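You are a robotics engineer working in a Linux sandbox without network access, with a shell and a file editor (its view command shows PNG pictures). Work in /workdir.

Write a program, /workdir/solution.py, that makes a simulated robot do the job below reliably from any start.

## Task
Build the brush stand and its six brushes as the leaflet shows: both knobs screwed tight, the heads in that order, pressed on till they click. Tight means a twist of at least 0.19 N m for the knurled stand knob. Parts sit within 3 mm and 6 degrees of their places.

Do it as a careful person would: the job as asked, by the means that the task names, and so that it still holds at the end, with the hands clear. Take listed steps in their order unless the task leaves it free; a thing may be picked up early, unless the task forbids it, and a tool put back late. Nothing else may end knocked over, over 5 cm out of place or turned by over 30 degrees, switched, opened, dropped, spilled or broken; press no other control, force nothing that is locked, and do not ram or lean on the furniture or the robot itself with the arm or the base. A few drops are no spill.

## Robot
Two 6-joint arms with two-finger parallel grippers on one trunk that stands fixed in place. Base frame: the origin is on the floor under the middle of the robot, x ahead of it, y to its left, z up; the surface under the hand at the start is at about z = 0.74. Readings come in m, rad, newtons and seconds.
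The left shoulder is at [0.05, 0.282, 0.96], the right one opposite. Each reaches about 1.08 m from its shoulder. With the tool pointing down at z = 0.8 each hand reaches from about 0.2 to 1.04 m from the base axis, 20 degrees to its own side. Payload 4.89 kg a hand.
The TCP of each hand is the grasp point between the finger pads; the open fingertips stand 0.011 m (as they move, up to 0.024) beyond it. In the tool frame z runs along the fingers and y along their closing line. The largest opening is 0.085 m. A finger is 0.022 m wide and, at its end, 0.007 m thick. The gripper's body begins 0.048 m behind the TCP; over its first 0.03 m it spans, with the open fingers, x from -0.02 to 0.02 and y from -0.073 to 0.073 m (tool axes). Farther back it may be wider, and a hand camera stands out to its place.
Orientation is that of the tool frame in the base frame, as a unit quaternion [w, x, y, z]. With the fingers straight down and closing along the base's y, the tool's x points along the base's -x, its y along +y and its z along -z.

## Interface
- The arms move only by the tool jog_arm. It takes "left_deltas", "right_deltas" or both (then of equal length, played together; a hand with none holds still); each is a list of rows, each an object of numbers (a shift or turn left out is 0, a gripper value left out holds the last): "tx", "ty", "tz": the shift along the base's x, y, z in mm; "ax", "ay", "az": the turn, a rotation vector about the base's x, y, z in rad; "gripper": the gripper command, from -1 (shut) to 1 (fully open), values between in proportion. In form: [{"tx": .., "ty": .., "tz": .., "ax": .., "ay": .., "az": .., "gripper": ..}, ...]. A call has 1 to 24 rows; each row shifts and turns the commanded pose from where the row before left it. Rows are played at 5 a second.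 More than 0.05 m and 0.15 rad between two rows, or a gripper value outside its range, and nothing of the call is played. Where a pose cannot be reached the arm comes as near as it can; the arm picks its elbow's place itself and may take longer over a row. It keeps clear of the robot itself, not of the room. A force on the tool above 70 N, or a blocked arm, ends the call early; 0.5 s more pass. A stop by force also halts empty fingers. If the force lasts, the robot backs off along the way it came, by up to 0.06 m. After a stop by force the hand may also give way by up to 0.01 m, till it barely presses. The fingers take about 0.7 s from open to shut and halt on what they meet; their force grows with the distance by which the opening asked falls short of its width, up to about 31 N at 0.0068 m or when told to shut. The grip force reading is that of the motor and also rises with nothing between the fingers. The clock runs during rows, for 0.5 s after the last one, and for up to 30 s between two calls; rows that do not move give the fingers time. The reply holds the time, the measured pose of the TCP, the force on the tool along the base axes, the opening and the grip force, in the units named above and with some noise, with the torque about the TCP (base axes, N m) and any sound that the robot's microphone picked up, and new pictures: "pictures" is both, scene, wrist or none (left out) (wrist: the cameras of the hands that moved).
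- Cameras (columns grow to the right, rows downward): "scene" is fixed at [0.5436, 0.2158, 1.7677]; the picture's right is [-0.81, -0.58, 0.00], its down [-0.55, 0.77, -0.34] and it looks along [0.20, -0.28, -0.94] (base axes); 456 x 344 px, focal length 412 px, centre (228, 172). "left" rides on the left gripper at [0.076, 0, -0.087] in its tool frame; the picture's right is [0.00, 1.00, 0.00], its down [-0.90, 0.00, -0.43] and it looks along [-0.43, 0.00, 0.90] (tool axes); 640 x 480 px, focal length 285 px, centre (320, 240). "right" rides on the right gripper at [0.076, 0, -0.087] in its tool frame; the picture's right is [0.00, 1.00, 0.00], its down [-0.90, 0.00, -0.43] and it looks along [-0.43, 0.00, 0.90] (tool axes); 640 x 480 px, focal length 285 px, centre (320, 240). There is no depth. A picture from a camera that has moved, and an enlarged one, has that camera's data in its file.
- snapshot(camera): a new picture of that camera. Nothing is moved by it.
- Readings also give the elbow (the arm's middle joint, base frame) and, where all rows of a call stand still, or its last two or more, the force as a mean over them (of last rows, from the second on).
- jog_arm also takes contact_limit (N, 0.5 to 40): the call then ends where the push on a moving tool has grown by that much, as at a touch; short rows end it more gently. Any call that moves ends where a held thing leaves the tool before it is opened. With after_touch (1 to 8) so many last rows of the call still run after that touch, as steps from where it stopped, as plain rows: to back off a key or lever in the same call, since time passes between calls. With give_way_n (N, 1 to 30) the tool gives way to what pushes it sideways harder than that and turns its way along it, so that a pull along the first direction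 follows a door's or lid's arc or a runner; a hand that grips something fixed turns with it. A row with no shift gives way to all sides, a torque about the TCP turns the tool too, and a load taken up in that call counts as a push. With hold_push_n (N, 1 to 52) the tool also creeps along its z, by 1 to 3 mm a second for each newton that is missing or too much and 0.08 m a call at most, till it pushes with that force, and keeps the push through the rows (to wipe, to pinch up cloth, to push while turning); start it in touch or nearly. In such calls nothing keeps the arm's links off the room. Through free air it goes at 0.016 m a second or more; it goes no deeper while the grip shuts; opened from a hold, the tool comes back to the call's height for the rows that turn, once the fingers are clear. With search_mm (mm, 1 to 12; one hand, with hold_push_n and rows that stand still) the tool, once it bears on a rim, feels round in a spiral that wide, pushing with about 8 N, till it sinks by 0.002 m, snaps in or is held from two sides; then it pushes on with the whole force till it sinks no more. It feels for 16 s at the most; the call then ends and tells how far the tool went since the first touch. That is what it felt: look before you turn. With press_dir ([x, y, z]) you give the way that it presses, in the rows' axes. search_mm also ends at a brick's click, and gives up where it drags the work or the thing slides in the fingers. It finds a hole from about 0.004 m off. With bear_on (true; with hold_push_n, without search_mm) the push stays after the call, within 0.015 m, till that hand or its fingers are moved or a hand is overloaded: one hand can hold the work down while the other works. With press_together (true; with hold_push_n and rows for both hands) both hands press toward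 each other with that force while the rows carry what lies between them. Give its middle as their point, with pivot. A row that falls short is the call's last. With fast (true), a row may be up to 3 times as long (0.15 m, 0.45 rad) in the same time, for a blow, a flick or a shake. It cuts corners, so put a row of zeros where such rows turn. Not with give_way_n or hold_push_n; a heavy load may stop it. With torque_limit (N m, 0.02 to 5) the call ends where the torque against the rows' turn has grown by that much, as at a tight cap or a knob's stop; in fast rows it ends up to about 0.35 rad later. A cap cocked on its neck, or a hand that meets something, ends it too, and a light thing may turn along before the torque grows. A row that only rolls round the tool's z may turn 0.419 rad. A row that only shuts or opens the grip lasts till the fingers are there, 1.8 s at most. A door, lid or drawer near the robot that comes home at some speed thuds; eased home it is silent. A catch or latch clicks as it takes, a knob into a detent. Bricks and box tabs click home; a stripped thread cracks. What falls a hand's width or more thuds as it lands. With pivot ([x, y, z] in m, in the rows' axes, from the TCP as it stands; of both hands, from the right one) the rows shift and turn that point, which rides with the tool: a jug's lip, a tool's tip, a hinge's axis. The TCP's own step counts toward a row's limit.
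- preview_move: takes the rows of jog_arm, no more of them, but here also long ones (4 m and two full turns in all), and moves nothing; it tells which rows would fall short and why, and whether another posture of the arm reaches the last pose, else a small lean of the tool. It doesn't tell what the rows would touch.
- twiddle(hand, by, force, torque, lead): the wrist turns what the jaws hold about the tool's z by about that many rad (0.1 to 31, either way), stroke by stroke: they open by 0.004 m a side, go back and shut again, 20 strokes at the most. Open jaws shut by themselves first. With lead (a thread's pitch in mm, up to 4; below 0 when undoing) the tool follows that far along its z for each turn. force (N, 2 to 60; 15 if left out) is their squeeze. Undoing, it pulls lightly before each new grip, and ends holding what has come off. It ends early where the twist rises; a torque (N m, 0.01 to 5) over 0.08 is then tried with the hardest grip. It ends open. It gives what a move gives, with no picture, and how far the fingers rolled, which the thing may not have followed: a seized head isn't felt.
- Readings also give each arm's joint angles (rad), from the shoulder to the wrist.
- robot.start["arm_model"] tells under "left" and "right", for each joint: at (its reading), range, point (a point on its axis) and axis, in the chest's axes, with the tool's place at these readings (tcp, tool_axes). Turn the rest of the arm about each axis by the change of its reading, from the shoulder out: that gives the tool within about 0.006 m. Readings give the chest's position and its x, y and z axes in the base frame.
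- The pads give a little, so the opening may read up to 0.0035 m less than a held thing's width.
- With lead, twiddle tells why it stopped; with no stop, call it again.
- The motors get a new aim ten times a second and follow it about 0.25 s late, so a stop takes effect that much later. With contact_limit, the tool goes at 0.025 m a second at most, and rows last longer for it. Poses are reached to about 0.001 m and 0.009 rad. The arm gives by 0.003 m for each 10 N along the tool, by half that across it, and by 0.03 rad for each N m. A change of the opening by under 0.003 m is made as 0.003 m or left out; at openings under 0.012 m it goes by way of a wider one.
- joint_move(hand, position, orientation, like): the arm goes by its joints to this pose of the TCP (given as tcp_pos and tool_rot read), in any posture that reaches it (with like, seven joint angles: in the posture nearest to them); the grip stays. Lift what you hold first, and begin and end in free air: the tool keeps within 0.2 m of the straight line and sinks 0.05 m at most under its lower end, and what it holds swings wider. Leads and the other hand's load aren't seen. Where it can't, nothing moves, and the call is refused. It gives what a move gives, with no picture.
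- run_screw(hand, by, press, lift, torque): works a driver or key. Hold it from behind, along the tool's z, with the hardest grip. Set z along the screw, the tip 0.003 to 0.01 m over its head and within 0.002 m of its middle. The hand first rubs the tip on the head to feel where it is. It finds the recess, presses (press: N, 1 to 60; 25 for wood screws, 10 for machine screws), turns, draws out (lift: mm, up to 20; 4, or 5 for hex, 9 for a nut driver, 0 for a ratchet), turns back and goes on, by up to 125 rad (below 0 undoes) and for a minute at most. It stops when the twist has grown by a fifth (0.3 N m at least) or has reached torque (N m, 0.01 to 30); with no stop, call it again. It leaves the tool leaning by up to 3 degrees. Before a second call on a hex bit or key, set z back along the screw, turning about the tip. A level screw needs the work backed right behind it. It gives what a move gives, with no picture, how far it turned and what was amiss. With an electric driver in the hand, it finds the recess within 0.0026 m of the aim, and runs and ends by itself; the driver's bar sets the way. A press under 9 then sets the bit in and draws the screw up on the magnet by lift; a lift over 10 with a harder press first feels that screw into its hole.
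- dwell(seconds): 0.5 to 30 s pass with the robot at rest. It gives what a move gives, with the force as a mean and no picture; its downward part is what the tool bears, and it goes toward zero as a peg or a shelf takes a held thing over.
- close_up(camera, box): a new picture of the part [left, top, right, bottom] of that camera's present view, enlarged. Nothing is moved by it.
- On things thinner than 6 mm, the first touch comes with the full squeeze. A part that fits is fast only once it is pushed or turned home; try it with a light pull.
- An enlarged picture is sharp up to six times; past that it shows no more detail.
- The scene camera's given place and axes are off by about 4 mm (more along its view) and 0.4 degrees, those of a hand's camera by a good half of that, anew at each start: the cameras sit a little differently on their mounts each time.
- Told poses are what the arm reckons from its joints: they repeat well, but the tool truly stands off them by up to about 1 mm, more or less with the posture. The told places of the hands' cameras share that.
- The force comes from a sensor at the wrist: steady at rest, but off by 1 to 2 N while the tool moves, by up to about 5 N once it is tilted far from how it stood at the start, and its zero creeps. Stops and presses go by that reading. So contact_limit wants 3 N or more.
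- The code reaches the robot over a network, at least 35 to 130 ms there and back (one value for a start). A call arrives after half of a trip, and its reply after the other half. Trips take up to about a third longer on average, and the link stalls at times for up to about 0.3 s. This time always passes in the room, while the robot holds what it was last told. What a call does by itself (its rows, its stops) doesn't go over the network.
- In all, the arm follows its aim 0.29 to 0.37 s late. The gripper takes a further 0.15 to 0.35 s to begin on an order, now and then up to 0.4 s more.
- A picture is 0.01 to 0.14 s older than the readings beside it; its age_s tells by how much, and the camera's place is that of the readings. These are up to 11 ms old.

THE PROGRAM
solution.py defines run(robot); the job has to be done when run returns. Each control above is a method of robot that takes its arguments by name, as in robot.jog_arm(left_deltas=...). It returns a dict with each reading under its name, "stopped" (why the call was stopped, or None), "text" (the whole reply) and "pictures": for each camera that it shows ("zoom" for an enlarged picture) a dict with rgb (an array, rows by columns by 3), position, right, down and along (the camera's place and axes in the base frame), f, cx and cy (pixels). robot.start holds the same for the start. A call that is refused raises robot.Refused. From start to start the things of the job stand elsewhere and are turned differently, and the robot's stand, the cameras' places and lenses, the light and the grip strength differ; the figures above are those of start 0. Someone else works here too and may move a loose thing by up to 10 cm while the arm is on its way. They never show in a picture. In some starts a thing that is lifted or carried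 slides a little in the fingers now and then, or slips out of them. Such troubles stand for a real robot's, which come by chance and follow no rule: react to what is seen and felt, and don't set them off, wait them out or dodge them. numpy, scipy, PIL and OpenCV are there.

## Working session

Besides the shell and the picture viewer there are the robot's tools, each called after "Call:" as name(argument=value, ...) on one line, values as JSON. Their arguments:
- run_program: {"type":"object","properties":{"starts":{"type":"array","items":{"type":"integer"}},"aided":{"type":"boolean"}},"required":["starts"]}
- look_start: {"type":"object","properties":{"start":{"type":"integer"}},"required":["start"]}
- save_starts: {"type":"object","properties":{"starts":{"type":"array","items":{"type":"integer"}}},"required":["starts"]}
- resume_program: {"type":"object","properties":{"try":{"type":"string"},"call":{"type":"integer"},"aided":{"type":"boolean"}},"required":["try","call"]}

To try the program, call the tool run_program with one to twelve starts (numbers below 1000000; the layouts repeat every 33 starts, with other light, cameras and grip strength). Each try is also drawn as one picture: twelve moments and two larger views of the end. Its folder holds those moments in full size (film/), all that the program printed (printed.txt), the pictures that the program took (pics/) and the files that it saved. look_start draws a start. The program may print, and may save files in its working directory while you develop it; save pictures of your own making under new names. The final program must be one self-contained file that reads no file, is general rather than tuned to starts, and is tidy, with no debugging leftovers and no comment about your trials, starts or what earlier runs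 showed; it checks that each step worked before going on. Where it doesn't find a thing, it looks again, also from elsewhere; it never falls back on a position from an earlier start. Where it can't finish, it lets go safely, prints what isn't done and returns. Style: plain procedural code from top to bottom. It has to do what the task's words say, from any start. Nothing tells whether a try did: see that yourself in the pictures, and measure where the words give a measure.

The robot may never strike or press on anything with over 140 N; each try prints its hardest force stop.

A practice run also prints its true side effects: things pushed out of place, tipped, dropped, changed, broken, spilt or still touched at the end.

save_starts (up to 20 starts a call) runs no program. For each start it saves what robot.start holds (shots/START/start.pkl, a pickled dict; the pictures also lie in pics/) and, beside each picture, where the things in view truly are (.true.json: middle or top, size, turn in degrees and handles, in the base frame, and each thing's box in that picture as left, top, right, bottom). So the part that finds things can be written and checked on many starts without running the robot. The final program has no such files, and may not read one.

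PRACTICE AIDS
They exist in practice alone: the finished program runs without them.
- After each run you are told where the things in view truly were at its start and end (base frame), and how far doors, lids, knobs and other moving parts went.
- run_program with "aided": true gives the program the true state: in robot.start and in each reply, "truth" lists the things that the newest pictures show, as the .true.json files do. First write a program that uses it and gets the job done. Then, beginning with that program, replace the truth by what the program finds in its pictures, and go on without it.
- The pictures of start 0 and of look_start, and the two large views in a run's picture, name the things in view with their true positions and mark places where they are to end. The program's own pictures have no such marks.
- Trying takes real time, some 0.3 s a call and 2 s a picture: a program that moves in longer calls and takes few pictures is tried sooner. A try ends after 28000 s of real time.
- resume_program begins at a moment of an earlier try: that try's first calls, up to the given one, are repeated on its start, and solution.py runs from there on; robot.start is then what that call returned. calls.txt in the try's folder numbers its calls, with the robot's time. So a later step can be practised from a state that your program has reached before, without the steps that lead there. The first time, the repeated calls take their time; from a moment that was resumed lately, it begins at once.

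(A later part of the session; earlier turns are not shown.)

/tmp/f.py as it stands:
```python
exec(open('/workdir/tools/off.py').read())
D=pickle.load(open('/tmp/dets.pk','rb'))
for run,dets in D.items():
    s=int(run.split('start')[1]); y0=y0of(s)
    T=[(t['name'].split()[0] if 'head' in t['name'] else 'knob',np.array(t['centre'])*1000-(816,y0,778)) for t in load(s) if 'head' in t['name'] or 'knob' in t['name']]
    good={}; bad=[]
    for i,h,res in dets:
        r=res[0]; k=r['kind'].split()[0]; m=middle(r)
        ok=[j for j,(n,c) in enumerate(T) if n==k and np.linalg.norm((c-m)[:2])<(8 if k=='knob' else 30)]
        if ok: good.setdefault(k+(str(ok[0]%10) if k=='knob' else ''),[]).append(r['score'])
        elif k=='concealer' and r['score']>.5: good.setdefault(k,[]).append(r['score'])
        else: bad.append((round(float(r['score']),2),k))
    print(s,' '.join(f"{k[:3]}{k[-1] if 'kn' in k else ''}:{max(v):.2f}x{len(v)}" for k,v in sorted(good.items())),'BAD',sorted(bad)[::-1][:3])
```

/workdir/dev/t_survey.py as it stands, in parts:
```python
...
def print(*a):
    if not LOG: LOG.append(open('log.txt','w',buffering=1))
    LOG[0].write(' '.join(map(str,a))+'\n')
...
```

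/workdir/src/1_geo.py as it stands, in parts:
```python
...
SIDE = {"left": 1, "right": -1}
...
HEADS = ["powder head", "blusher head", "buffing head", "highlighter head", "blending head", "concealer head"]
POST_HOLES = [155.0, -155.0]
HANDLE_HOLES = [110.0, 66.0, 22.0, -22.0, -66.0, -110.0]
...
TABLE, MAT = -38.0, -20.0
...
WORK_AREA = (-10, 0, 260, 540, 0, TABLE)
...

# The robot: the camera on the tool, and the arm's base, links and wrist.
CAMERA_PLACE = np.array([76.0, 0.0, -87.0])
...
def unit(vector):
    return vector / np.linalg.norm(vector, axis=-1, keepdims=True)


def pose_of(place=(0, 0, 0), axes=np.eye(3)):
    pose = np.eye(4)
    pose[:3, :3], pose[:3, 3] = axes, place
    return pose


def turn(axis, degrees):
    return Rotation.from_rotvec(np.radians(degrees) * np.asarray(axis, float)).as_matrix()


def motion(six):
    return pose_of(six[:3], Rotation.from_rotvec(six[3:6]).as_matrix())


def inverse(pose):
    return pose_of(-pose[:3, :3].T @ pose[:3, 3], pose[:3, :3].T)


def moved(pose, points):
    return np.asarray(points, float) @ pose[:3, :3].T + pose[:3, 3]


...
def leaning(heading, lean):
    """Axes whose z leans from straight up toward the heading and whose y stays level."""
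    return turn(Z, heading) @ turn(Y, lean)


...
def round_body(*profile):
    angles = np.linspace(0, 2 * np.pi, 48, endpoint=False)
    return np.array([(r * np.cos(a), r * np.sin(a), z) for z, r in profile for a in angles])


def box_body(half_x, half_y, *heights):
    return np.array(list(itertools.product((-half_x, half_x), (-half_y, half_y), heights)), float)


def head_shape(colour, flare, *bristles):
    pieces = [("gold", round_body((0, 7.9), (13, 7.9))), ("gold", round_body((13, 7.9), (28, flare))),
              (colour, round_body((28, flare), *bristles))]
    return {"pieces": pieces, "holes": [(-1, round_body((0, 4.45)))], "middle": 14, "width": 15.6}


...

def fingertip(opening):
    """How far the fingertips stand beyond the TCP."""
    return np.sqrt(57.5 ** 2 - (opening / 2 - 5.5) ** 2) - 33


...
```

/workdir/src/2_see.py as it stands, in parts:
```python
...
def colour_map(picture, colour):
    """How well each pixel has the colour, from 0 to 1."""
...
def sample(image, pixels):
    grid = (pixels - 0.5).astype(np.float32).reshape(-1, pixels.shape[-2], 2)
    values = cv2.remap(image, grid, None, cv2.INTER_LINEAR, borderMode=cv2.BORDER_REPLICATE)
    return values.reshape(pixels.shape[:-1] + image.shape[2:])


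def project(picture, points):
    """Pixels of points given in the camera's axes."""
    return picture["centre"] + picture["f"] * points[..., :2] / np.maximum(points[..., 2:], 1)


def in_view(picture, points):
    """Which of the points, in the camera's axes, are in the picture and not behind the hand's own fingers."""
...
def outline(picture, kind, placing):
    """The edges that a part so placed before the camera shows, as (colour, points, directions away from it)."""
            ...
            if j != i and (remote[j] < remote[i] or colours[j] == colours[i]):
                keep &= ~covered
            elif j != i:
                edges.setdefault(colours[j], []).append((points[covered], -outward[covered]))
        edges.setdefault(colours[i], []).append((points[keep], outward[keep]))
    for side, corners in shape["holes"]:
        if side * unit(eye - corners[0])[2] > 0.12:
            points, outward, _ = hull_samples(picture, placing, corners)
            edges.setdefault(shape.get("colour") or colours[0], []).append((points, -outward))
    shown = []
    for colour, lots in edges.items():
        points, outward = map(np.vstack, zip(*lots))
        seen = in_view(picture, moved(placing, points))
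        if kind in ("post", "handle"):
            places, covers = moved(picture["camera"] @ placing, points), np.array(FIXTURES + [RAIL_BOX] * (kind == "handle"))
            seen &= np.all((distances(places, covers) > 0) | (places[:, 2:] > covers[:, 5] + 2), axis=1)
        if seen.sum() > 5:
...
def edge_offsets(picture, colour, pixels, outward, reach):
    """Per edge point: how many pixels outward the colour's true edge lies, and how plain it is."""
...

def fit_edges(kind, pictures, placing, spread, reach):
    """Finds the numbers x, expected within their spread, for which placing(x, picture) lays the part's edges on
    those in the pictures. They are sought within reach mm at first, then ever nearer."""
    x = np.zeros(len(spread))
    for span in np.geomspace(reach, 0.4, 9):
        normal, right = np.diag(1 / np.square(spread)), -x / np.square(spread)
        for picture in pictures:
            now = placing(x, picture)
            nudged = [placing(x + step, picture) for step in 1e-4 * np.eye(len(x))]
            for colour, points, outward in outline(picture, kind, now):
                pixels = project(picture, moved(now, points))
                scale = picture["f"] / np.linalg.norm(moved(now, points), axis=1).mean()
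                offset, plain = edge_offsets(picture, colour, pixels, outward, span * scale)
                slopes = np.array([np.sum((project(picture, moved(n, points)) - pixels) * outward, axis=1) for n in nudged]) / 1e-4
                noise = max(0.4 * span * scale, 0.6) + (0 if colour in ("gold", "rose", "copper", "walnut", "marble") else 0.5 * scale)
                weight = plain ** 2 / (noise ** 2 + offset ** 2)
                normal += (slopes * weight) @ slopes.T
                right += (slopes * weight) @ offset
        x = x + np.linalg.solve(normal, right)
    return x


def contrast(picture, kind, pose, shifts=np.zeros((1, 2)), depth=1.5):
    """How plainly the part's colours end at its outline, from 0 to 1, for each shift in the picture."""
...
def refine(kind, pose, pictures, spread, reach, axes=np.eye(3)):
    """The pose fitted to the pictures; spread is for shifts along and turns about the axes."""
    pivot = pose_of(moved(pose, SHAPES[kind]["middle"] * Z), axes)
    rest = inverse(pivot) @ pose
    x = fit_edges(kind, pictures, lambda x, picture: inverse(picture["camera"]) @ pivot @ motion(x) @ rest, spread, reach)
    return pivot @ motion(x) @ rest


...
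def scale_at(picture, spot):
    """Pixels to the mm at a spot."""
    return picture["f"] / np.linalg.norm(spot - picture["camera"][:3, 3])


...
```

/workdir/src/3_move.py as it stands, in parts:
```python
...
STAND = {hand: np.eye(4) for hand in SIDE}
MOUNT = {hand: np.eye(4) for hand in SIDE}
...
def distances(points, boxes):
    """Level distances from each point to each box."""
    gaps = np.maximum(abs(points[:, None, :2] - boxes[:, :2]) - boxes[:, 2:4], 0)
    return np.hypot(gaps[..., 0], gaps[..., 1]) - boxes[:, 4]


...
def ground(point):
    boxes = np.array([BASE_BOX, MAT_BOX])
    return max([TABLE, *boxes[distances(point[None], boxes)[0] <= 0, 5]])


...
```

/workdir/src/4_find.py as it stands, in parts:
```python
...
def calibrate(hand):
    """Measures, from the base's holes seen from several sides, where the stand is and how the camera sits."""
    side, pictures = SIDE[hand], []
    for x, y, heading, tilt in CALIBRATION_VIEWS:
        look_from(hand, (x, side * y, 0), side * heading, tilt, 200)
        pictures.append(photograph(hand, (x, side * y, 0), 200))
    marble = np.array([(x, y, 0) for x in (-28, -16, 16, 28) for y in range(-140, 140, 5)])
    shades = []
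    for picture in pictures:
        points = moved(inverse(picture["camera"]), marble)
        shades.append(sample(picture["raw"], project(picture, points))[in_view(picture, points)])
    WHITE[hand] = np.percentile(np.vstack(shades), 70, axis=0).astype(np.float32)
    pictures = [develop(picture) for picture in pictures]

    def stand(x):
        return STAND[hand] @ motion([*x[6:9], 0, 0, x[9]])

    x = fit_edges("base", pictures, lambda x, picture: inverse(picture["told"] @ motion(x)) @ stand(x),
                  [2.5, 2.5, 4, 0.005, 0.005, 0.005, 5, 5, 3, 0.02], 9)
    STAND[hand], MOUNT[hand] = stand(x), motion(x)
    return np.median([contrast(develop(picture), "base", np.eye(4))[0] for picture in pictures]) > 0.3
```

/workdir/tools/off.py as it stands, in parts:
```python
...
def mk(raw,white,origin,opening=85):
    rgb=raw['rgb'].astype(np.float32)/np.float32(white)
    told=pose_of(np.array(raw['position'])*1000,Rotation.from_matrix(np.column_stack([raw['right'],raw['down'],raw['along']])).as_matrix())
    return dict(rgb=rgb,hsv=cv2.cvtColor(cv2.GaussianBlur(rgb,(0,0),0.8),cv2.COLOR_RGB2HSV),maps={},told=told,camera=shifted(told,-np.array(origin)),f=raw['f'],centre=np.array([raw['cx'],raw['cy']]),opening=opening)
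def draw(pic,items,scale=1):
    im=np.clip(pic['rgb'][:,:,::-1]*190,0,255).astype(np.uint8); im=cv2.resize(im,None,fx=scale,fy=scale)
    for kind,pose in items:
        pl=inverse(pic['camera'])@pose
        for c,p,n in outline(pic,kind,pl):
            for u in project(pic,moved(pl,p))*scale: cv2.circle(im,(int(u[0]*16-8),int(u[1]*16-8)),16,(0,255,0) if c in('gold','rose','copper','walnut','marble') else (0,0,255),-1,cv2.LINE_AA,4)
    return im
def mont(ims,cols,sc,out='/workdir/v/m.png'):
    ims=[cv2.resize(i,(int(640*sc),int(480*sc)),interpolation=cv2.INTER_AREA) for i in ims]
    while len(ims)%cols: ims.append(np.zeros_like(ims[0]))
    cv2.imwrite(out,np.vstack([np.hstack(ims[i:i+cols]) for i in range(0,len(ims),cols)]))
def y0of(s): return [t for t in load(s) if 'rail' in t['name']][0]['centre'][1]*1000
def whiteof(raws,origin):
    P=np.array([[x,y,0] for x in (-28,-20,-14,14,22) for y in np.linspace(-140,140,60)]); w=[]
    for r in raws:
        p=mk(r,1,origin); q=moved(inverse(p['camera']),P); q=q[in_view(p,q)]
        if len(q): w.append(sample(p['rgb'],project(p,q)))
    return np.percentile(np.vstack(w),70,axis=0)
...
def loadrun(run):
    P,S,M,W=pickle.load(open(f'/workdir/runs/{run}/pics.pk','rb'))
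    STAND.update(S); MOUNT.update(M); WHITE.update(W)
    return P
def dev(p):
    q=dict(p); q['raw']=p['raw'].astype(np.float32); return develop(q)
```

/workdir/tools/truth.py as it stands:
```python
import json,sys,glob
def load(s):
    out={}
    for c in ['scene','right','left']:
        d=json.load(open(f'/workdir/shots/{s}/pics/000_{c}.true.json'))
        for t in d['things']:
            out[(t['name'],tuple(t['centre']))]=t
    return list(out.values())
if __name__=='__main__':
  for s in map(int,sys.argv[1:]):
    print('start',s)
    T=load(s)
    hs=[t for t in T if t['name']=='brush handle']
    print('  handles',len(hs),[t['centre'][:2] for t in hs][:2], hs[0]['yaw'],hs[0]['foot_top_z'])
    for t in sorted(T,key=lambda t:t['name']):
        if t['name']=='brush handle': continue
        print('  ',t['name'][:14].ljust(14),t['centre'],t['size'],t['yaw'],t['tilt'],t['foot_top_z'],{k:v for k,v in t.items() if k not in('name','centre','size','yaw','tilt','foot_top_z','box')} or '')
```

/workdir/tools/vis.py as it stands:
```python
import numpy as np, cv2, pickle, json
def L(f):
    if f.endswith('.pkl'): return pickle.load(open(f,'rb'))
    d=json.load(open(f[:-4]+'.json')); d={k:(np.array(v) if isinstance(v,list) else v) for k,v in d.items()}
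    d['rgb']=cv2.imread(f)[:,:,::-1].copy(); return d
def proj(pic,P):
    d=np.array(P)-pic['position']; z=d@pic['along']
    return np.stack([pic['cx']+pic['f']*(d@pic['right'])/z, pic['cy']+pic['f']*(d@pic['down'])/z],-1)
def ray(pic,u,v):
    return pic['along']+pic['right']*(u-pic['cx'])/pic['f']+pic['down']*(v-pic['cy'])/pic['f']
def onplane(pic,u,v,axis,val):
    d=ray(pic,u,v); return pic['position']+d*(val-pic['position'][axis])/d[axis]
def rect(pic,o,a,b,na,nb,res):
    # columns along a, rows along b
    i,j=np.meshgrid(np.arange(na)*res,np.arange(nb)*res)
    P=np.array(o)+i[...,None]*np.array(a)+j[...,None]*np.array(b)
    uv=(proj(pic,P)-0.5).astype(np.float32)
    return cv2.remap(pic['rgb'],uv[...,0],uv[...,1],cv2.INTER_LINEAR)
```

```bash
cd /workdir && cat > /tmp/k.py <<'E'
exec(open('/workdir/tools/off.py').read())
ims=[]; R={}; HS={}
for s in (2,3,4,8,10,11,12):
    y0=y0of(s); O=(816,y0,778); ld=lambda n:pickle.load(open(f'/workdir/runs/018_start{s}/{n}.pkl','rb'))
    W={'h':whiteof([ld(f'h{i}_over') for i in (0,1,2)],O),'p':whiteof([ld('post0_over'),ld('post1_over')],O)}
    for n,kind,gz in (('h0_pre','handle',0),('h0_a','handle',88),('h3_a','handle',88),('h3_over','handle',88),('post0_pre','post',0),('post0_a','post',42),('post1_over','post',42)):
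        r=ld(n); p=mk(r,W[n[0]],O,14 if gz else 35); t=r['tool'][0]*1000-O
        if gz: pose=pose_of(t-gz*Z, np.eye(3))
        else:
            c=[(x,y,-20) for x in(-50,10,70) for y in (250,310)]+[(70,-252,-20),(70,-308,-20)]
            pose=pose_of(min(c,key=lambda q:np.hypot(q[0]-t[0]-12,q[1]-t[1])))
        pose=refine(kind,pose,[p],[3,3,3,.02,.02,.02],5); pose=refine(kind,pose,[p],[3,3,3,.02,.02,.02],1.5)
        pl=inverse(p['camera'])@pose; sc=scale_at(p,pose[:3,3]+50*Z)
        for c,pt,o in outline(p,kind,pl):
            u=project(p,moved(pl,pt)); off,plain=edge_offsets(p,c,u,o,2*sc)
            R.setdefault((kind,c),[]).extend((q[2],f) for q,f,w in zip(pt,off/sc,plain) if w>.5)
            HS.setdefault((kind,c),[]).append(sample(p['hsv'],u-1.5*sc*o))
        if s in (3,8,11):
            im=draw(p,[(kind,pose)]); cv2.putText(im,f"{contrast(p,kind,pose)[0]:.2f}",(5,45),0,1.5,(255,255,0),4); ims.append(im)
for k,v in R.items():
    v=np.array(v); print(k,' '.join(f'{a}:{np.median(v[m,1]):+.2f}' for a in [0]+list(range(1,110,8)) for m in [(v[:,0]>=a)&(v[:,0]<a+(8 if a else 1))] if m.sum()>15))
    h=np.vstack(HS[k]); h[:,0]=(h[:,0]+180)%360-180; print('    ',*[np.percentile(h[:,j],[3,10,50,90,97]) for j in range(3)])
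mont(ims,7,.42)
E
python /tmp/k.py
```

```text
('handle', 'rose') 0:+0.09 1:+0.10 9:-0.04 17:-0.10 25:+0.14 33:+0.16 41:-0.04 49:-0.08 57:-0.08 65:-0.07 73:-0.03 81:+0.03 89:+0.01 97:-0.03
     [-138.62 -127.61   -9.93   11.35   88.22] [0.09 0.11 0.18 0.26 0.4 ] [0.08 0.23 1.17 1.87 2.66]
('handle', 'steel') 89:+0.03 97:+0.37 105:+0.17
     [-176.32 -169.07 -119.35  154.82  178.01] [0.01 0.03 0.08 0.31 0.35] [0.13 0.18 0.76 1.83 2.34]
('post', 'copper') 0:+0.01 1:+0.01 9:+0.02 17:+0.07 25:-0.03 33:-0.00 41:+0.02 49:-0.00
     [-124.2     6.07    9.7    12.78   18.27] [0.03 0.28 0.35 0.44 0.53] [0.36 0.51 0.75 1.02 1.28]
('post', 'steel') 49:-0.02 57:+0.02 65:+0.03 73:-0.59
     [-162.34 -150.59 -135.9    21.99  133.88] [0.01 0.01 0.04 0.07 0.1 ] [0.35 0.49 0.89 1.28 1.62]
```

View /workdir/v/m.png

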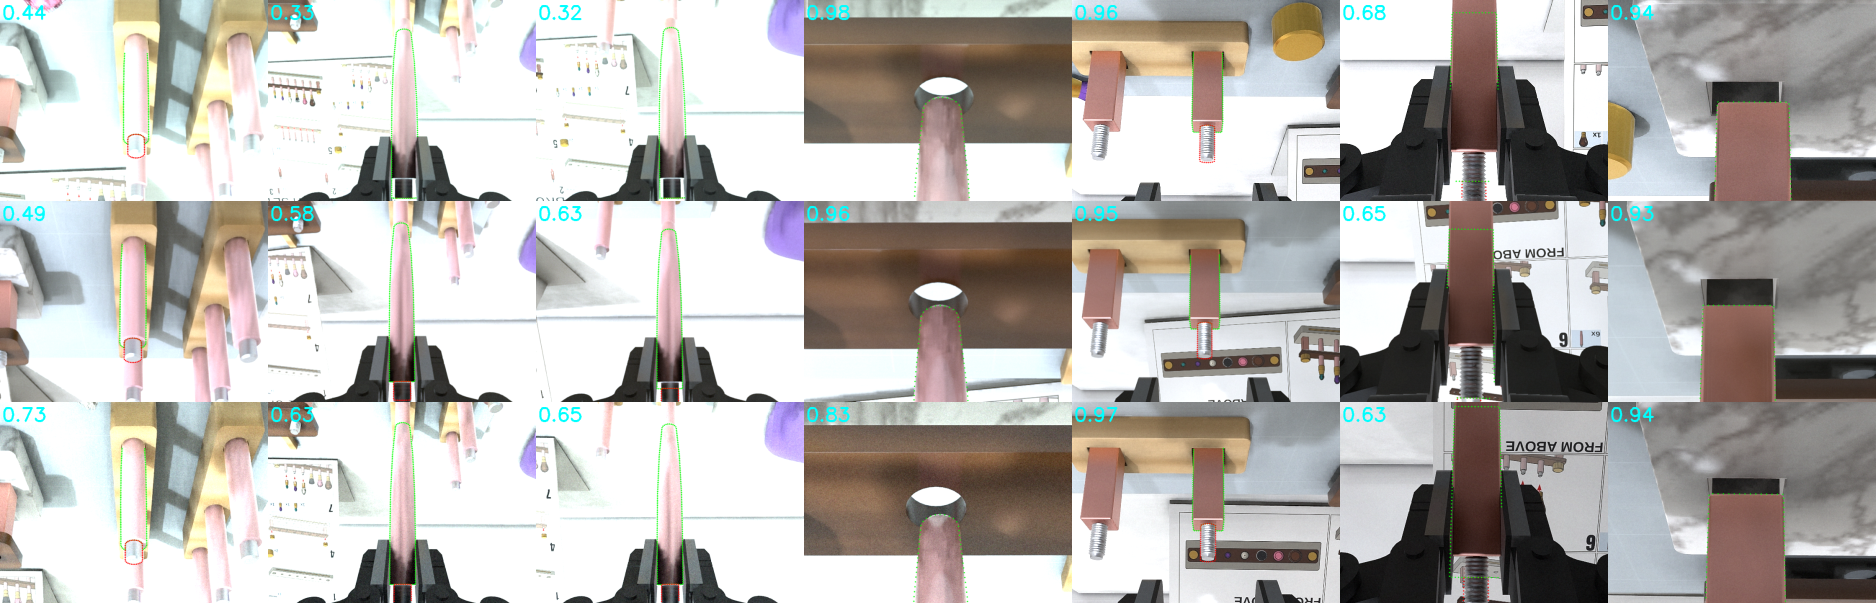

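```bash
cd /workdir
python - <<'E'
p='src/2_see.py'; s=open(p).read()
s=s[:s.index("def fit_edges(")]+'''def fit_edges(kind, pictures, placing, spread, reach, x):
    """Finds the numbers x, expected within their spread of zero, for which placing(x, picture) lays the part's edges
    on those in the pictures. Edges are sought within reach mm at first, then ever nearer; all may be a little swollen."""
    x, prior = np.append(x, 0), 1 / np.square([*spread, 0.1])
    for span in np.geomspace(reach, 0.4, 9):
        normal, right = np.diag(prior), -x * prior
        for picture in pictures:
            now = placing(x, picture)
            nudged = [placing(x + step, picture) for step in 1e-4 * np.eye(len(x))[:-1]]
            for colour, points, outward in outline(picture, kind, now):
                pixels = project(picture, moved(now, points))
                scale = picture["f"] / np.linalg.norm(moved(now, points), axis=1).mean()
                offset, plain = edge_offsets(picture, colour, pixels + x[-1] * scale * outward, outward, span * scale)
                slopes = [np.sum((project(picture, moved(n, points)) - pixels) * outward, axis=1) / 1e-4 for n in nudged]
                slopes = np.array(slopes + [np.full(len(points), scale)])
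                noise = max(0.4 * span * scale, 0.6) + scale * (0.8 if colour in BRISTLES else 0.1)
                weight = plain ** 2 / (noise ** 2 + offset ** 2)
                normal += (slopes * weight) @ slopes.T
                right += (slopes * weight) @ offset
        x = x + np.linalg.solve(normal, right)
    return x


def contrast(picture, kind, pose, shifts=np.zeros((1, 2)), depth=1.5):
    """How plainly the part's colours end at its outline, from 0 to 1, for each shift in the picture."""
    placing = inverse(picture["camera"]) @ pose
    step = depth * scale_at(picture, middle(kind, pose))
    scores = {}
    for colour, points, outward in outline(picture, kind, placing):
        pixels, match = project(picture, moved(placing, points)) + shifts[:, None], colour_map(picture, colour)
        scores[colour] = np.mean(sample(match, pixels - step * outward) * (1 - sample(match, pixels + step * outward)), axis=1)
    needed = SHAPES[kind]["colours"]
    return np.prod([scores.get(colour, np.zeros(len(shifts))) for colour in needed], axis=0) ** (1 / len(needed))


def best_match(picture, kind, poses, span):
    """Of the poses, each shifted across the view by up to span mm: the best contrast, that pose's number, the shift."""
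    steps = np.linspace(-span, span, 13)
    shifts, axes = np.array(list(itertools.product(steps, steps))), picture["camera"][:3, :3]
    best = -1, None, None
    for number, pose in enumerate(poses):
        distance = max((middle(kind, pose) - picture["camera"][:3, 3]) @ axes[:, 2], 20)
        scores = contrast(picture, kind, pose, shifts * picture["f"] / distance, max(span / 5, 1.5))
        if scores.max() > best[0]:
            best = scores.max(), number, axes[:, :2] @ shifts[scores.argmax()]
    return best


def refine(kind, pose, pictures, spread, axes=np.eye(3), span=9):
    """The pose fitted to the pictures, and how plainly the part shows there. The spread says how far it may have
    shifted along and turned about the axes; it is sought within span mm."""
    pivot = pose_of(middle(kind, pose), axes)

    def changed(x):
        return pivot @ motion(x) @ inverse(pivot) @ pose

    freest = 3 + np.argmax(spread[3:])
    turns = [np.eye(6)[freest] * share * spread[freest] for share in (0, -0.7, 0.7, -1.4, 1.4, -2.1, 2.1)]
    normal, right, best = np.diag(1 / np.square(spread[:3])), np.zeros(3), (-1, None)
    for picture in pictures:
        score, number, shift = best_match(picture, kind, map(changed, turns), span)
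        ray = unit(pivot[:3, 3] + shift - picture["camera"][:3, 3]) @ axes
        across = (np.eye(3) - np.outer(ray, ray)) * (3 * score) ** 4
        normal, right, best = normal + across, right + across @ (shift @ axes), max(best, (score, number))
    x = turns[best[1]] + np.append(np.linalg.solve(normal, right), np.zeros(3))
    x = fit_edges(kind, pictures, lambda x, picture: inverse(picture["camera"]) @ changed(x), spread, span / 3, x)
    return changed(x), np.mean([contrast(picture, kind, changed(x))[0] for picture in pictures])


def hole_on_top(picture, pose):
    """Evidence that a knob's hole is at the end which its pose calls the top: above zero for, below zero against."""
    facing = unit(picture["camera"][:3, 3] - middle("knob", pose)) @ pose[:3, 2]
    rings = [moved(inverse(picture["camera"]) @ pose, round_body((18 * (facing > 0), radius))) for radius in (2.5, 7)]
    inner, outer = (sample(picture["rgb"], project(picture, ring)) for ring in rings)
    difference = np.percentile(np.linalg.norm(inner - outer, axis=1) / np.linalg.norm(outer + 0.01, axis=1), 60)
    return np.clip(difference - 0.1, -0.1, 0.1) * np.sign(facing) * max(abs(facing) - 0.25, 0)


def scale_at(picture, spot):
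    """Pixels to the mm at a spot."""
    return picture["f"] / np.linalg.norm(spot - picture["camera"][:3, 3])


def above_ground(picture, ray, height):
    """The place on a ray from the camera that is so high above the ground."""
    eye, level = picture["camera"][:3, 3], MAT
    for _ in range(2):
        place = eye + ray * (level + height - eye[2]) / min(ray[2], -0.01)
        level = ground(place)
    return place


def patches(picture, colour):
    """The places of a colour's patches in the work area: the thickest spots of gold, or the middles of others."""
    blur = scale_at(picture, picture["camera"][:3, 3] * (1, 1, 0))
    mask = (cv2.GaussianBlur(colour_map(picture, colour), (0, 0), blur) > 0.5).astype(np.uint8)
    thickness, places = cv2.distanceTransform(mask, cv2.DIST_L2, 5), []
    _, labels, _, middles = cv2.connectedComponentsWithStats(mask)
    while 1.5 < thickness.max() < 999:
        _, radius, _, pixel = cv2.minMaxLoc(thickness)
        label = labels[pixel[::-1]]
        where = pixel if colour == "gold" else middles[label]
        place = above_ground(picture, picture["camera"][:3, :3] @ [*(where - picture["centre"]) / picture["f"], 1], 9)
        scale = scale_at(picture, place)
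        cv2.circle(thickness, pixel, int(max(radius + 6 * scale, 15 * scale, 4)), 0, -1)
        if colour != "gold":
            thickness[labels == label] = 0
        if radius > 2.6 * scale and distances(place[None], np.array([WORK_AREA]))[0, 0] <= 0:
            places.append(place)
    return places


def attitudes(kind):
    """The ways a part may rest: the height of its middle, and its axes for each heading."""
    if kind == "rail":
        return [(8, [turn(Z, heading) for heading in range(0, 180, 3)])]
    upright = [turn(Z, heading) for heading in range(0, 90, 15 if kind == "post" else 90)]
    lying = [leaning(heading, 83 if kind in HEADS else 90) for heading in range(0, 180 if kind == "knob" else 360, 10)]
    return [(SHAPES[kind]["width"] / 2 + (kind in HEADS), lying), (SHAPES[kind]["middle"], upright)]


def recognise(picture, kind, place):
    """The part of that kind which best explains the patch at a place, with how plainly and wholly it shows."""
    shape, eye = SHAPES[kind], picture["camera"][:3, 3]
    part, span = {"kind": kind, "score": 0}, max(9, shape["size"] / 8)
    if colour_map(picture, shape["colours"][-1]).sum() < 60 * scale_at(picture, place) ** 2:
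        return part
    for height, choices in attitudes(kind):
        spot = above_ground(picture, place - eye, height)
        score, number, shift = best_match(picture, kind, [resting(kind, spot, axes) for axes in choices], span)
        if score > 0.25:
            pose = resting(kind, above_ground(picture, spot + shift - eye, height), choices[number])
            pose, score = refine(kind, pose, [picture], [5, 5, 0.4, 0.03, 0.03, 0.06], span=span)
            score *= in_view(picture, moved(inverse(picture["camera"]) @ pose, shape["corners"])).mean()
            if score > part["score"]:
                part.update(pose=pose, score=score)
    return part
'''
s=s.replace('''shape.get("colour") or colours[0]''','''shape["colours"][0]''')
open(p,'w').write(s)

p='src/1_geo.py'; s=open(p).read()
a=s.index("def head_shape("); b=s.index("def fingertip(")
s=s[:a]+'''def shape_of(colours, pieces, holes, height, width):
    """A shape: the colours it is known by, its convex pieces with their colours, its holes with the side they face,
    the height of its first colour's middle, and the width at which it is held."""
    corners = np.vstack([points for _, points in pieces or holes])
    return {"colours": colours, "pieces": pieces, "holes": holes, "middle": height, "width": width, "corners": corners,
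            "size": np.ptp(corners, axis=0).max()}


def head_shape(colour, flare, *bristles):
    pieces = [("gold", round_body((0, 7.9), (13, 7.9))), ("gold", round_body((13, 7.9), (28, flare))),
              (colour, round_body((28, flare), *bristles))]
    return shape_of(["gold", colour], pieces, [(-1, round_body((0, 4.45)))], 14, 15.8)


def row_of_holes(for_handles, for_posts):
    return [(1, for_handles + y * Y) for y in HANDLE_HOLES] + [(1, for_posts + y * Y) for y in POST_HOLES]


SHAPES = {
    "powder head": head_shape("brown", 11.2, (46, 17), (53, 17.6), (58, 16.4), (63, 13), (67, 7.5), (69, 2)),
    "blusher head": head_shape("pink", 9.8, (42, 14), (50, 14.5), (56, 11.8), (60, 8), (63, 2)),
    "buffing head": head_shape("black", 10.8, (48, 15.2), (50, 12)),
    "highlighter head": head_shape("white", 8.4, (36, 10.6), (43, 11.2), (50, 10.4), (58, 7), (66, 1.5)),
    "blending head": head_shape("purple", 6, (35, 7.6), (41, 8.2), (46, 7), (51, 3.5), (53, 1)),
    "concealer head": head_shape("teal", 5.5, (34, 6.4), (39, 6.1), (42, 4.5), (45, 1)),
    "knob": shape_of(["gold"], [("gold", round_body((0, 11.9), (1, 12.75), (17, 12.75), (18, 11.9)))], [], 9, 25.5),
    "handle": shape_of(["rose"], [("rose", round_body((0, 4.7), (20, 6.1), (32, 6.7), (45, 6.95), (70, 6.95), (96, 6.7))),
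                                  ("steel", round_body((96, 4.5), (105, 4.5)))], [], 55, 13.5),
    "post": shape_of(["copper"], [("copper", box_body(7.8, 7.8, 0, 55)), ("steel", round_body((55, 3.8), (72, 3.8), (73, 2.8)))],
                     [], 28, 15.8),
    "stud": shape_of(["steel"], [("steel", round_body((0, 3.8), (9, 3.8), (10, 2.8)))], [], 5, 7.6),
    "rail": shape_of(["walnut"], [("walnut", box_body(18, 170, 0, 8))],
                     row_of_holes(round_body((8, 7.5)), round_body((8, 4.5))), 4, 36),
    "base": shape_of(["marble"], [], row_of_holes(round_body((0, 5.85)), box_body(8.5, 8.5, 0)), 0, 75),
}


def middle(kind, pose):
    return moved(pose, SHAPES[kind]["middle"] * Z)


def resting(kind, spot, axes):
    """The pose of a part that has its middle at the spot."""
    return pose_of(spot - SHAPES[kind]["middle"] * axes[:, 2], axes)


'''+s[b:]
s=s.replace('''# The robot: the camera''','''BRISTLES = ("brown", "pink", "black", "white", "purple", "teal")

# The robot: the camera''').replace('''}

BRISTLES''','''}
BRISTLES''')
open(p,'w').write(s)
p='src/4_find.py'; s=open(p).read()
s=s.replace("0.005, 5, 5, 3, 0.02], 9)","0.005, 5, 5, 3, 0.02], 9, np.zeros(10))")
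open(p,'w').write(s)
E
cat > /tmp/e.py <<'E'
exec(open('/workdir/tools/off.py').read())
import time
out={}
for run in sorted(glob.glob('/workdir/runs/024_*')):
    run=run.split('/')[-1]
    P=loadrun(run); dets=[]; kn=[]
    for hand in SIDE:
        pics=[dev(p) for p in P if p['tag']=='cal' and p['hand']==hand]; S0=STAND[hand]@motion([2,-2,1,0,0,.005])
        stand=lambda x:S0@motion([*x[6:9],0,0,x[9]])
        x=fit_edges('base',pics,lambda x,p:inverse(p['told']@motion(x))@stand(x),[2.5,2.5,4,.005,.005,.005,5,5,3,.02],9,np.zeros(10))
        print(stand(x)[:3,3]-STAND[hand][:3,3],x[:3]-MOUNT[hand][:3,3],round(x[-1],2),end=' | ')
    for i,p in enumerate(P):
        if p['tag']!='zoom': continue
        p=dev(p); pl=patches(p,'gold')
        if not pl: continue
        pl=min(pl,key=lambda q:np.linalg.norm(project(p,moved(inverse(p['camera']),q))-(320,240)))
        res=sorted([r for r in [recognise(p,kind,pl) for kind in HEADS+['knob']] if r['score']],key=lambda r:-r['score'])
        if res: dets.append((i,p['hand'],res))
        if res and res[0]['kind']=='knob' and res[0]['score']>.7:
            r=res[0]['pose']; f=unit(p['camera'][:3,3]-middle('knob',r))@r[:3,2]
            kn.append(f"{r[1,3]:.0f}:{f:+.1f}:{hole_on_top(p,r)*np.sign(f)/max(abs(f)-.25,1e-6)+.1:.2f}")
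    out[run]=dets; print('\n  ',run[9:],*kn)
pickle.dump(out,open('/tmp/dets.pk','wb'))
E
time python /tmp/e.py; sed -i "s/m=middle(r)/m=middle(r['kind'],r['pose'])/" /tmp/f.py; python /tmp/f.py
```

```text
[-0.02 -0.01  0.  ] [-0.03  0.05  0.01] 0.08 | [-0.01 -0.01  0.07] [ 0.11  0.23 -0.01] 0.12 | 
   14 -215:+1.0:0.06 -216:+0.8:0.03 -216:+0.8:0.03 -338:+0.8:0.01 -214:+1.0:0.04 -338:+1.0:0.01 -214:+1.0:0.02 -341:+1.0:0.03
[-0.02 -0.01 -0.  ] [-0.02  0.02  0.02] 0.08 | [-0.   -0.01  0.02] [-0.04  0.14  0.03] 0.08 | 
   15 18:+0.8:0.02 18:+0.9:0.01 19:+0.7:0.01 18:+0.7:0.04 18:+0.9:0.03 -318:+0.8:0.02 18:+0.7:0.02 -319:+0.9:0.02 -320:+1.0:0.04
[-0.03 -0.04 -0.01] [0.09 0.16 0.03] 0.13 | [-0.01 -0.01  0.03] [-0.02  0.15  0.02] 0.13 | 
   21 -69:+0.8:0.01 -69:+0.9:0.01 -69:+0.7:0.01 -360:-0.7:0.05 -361:+0.9:0.01 -360:+0.9:0.02
[-0.04 -0.06  0.05] [-0.08  0.31 -0.03] 0.17 | [-0.01 -0.    0.03] [-0.03  0.15  0.03] 0.1 | 
   24 -206:+1.0:0.03 -206:+0.9:0.02 -206:+0.8:0.02 -350:+0.8:0.02 -206:+1.0:0.03 -350:+0.9:0.01 -352:+1.0:0.03
[-0.08 -0.08  0.01] [-0.01 -0.03  0.1 ] 0.21 | [ 0.   -0.    0.01] [0.03 0.04 0.01] 0.04 | 
   26 -244:+0.9:0.02 -270:+0.9:0.02 -244:+0.7:0.02 -270:+0.9:0.02 -244:+0.9:0.03 -270:+0.9:0.03 -244:+0.9:0.03
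[-0.14 -0.1   0.07] [0.16 0.39 0.12] 0.3 | [-0.   -0.04  0.1 ] [0.37 0.6  0.03] 0.26 | 
   29 -197:+0.8:0.02 -197:+0.9:0.01 -398:+0.3:0.20 -398:+0.3:0.20
[-0.01 -0.01  0.  ] [0.04 0.02 0.01] 0.06 | [-0.06 -0.03  0.09] [-0.04  0.28  0.09] 0.23 | 
   32 -280:+1.0:0.03 -400:+0.5:0.20 -280:+0.8:0.03 -399:+0.0:0.10 -280:+1.0:0.02 -399:+0.3:0.20 -280:+1.0:0.05 -399:+0.3:0.20
[-0.01 -0.01  0.01] [-0.03  0.02  0.  ] 0.03 | [-0.02 -0.    0.05] [-0.06  0.13  0.02] 0.11 | 
   5 -295:+0.9:0.20 -351:+0.8:0.02 -351:+0.9:0.03 -295:+0.7:0.20 -295:+0.8:0.20 -295:+0.9:0.20
14 ble:0.96x3 blu:0.78x4 buf:0.87x3 con:0.98x6 hig:0.93x3 kno0:1.00x5 kno1:1.00x4 pow:0.97x5 BAD []
15 ble:0.99x5 blu:0.98x3 buf:0.98x3 con:0.94x3 hig:0.93x3 kno0:1.00x7 kno1:0.99x3 pow:0.98x3 BAD []
21 ble:0.98x3 blu:0.99x7 buf:0.91x5 con:0.98x3 hig:0.90x6 kno0:1.00x3 kno1:1.00x4 pow:0.95x5 BAD [(0.28, 'highlighter')]
24 ble:0.98x6 blu:0.94x5 buf:0.86x4 con:0.97x3 hig:0.82x5 kno0:1.00x4 kno1:1.00x4 pow:0.97x3 BAD []
26 ble:0.97x6 blu:0.99x3 buf:0.93x3 con:0.97x3 hig:0.88x5 kno0:0.97x4 kno1:1.00x4 pow:0.97x3 BAD [(0.42, 'knob')]
29 ble:0.98x3 blu:0.98x5 buf:0.98x4 con:0.97x3 hig:0.90x3 kno0:0.98x3 kno1:0.94x2 pow:0.97x3 BAD [(0.26, 'knob')]
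32 ble:0.98x3 blu:0.98x4 buf:0.91x4 con:0.85x5 hig:0.94x5 kno0:0.94x4 kno1:1.00x4 pow:0.80x3 BAD [(0.45, 'buffing'), (0.38, 'knob'), (0.23, 'knob')]
5 ble:0.98x3 blu:0.93x6 buf:0.98x5 con:0.98x3 hig:0.88x3 kno0:1.00x3 kno1:0.97x5 pow:0.86x3 BAD [(0.43, 'knob'), (0.4, 'knob'), (0.24, 'highlighter')]
real	1m53.938s
user	1m53.026s
sys	0m0.696s
```

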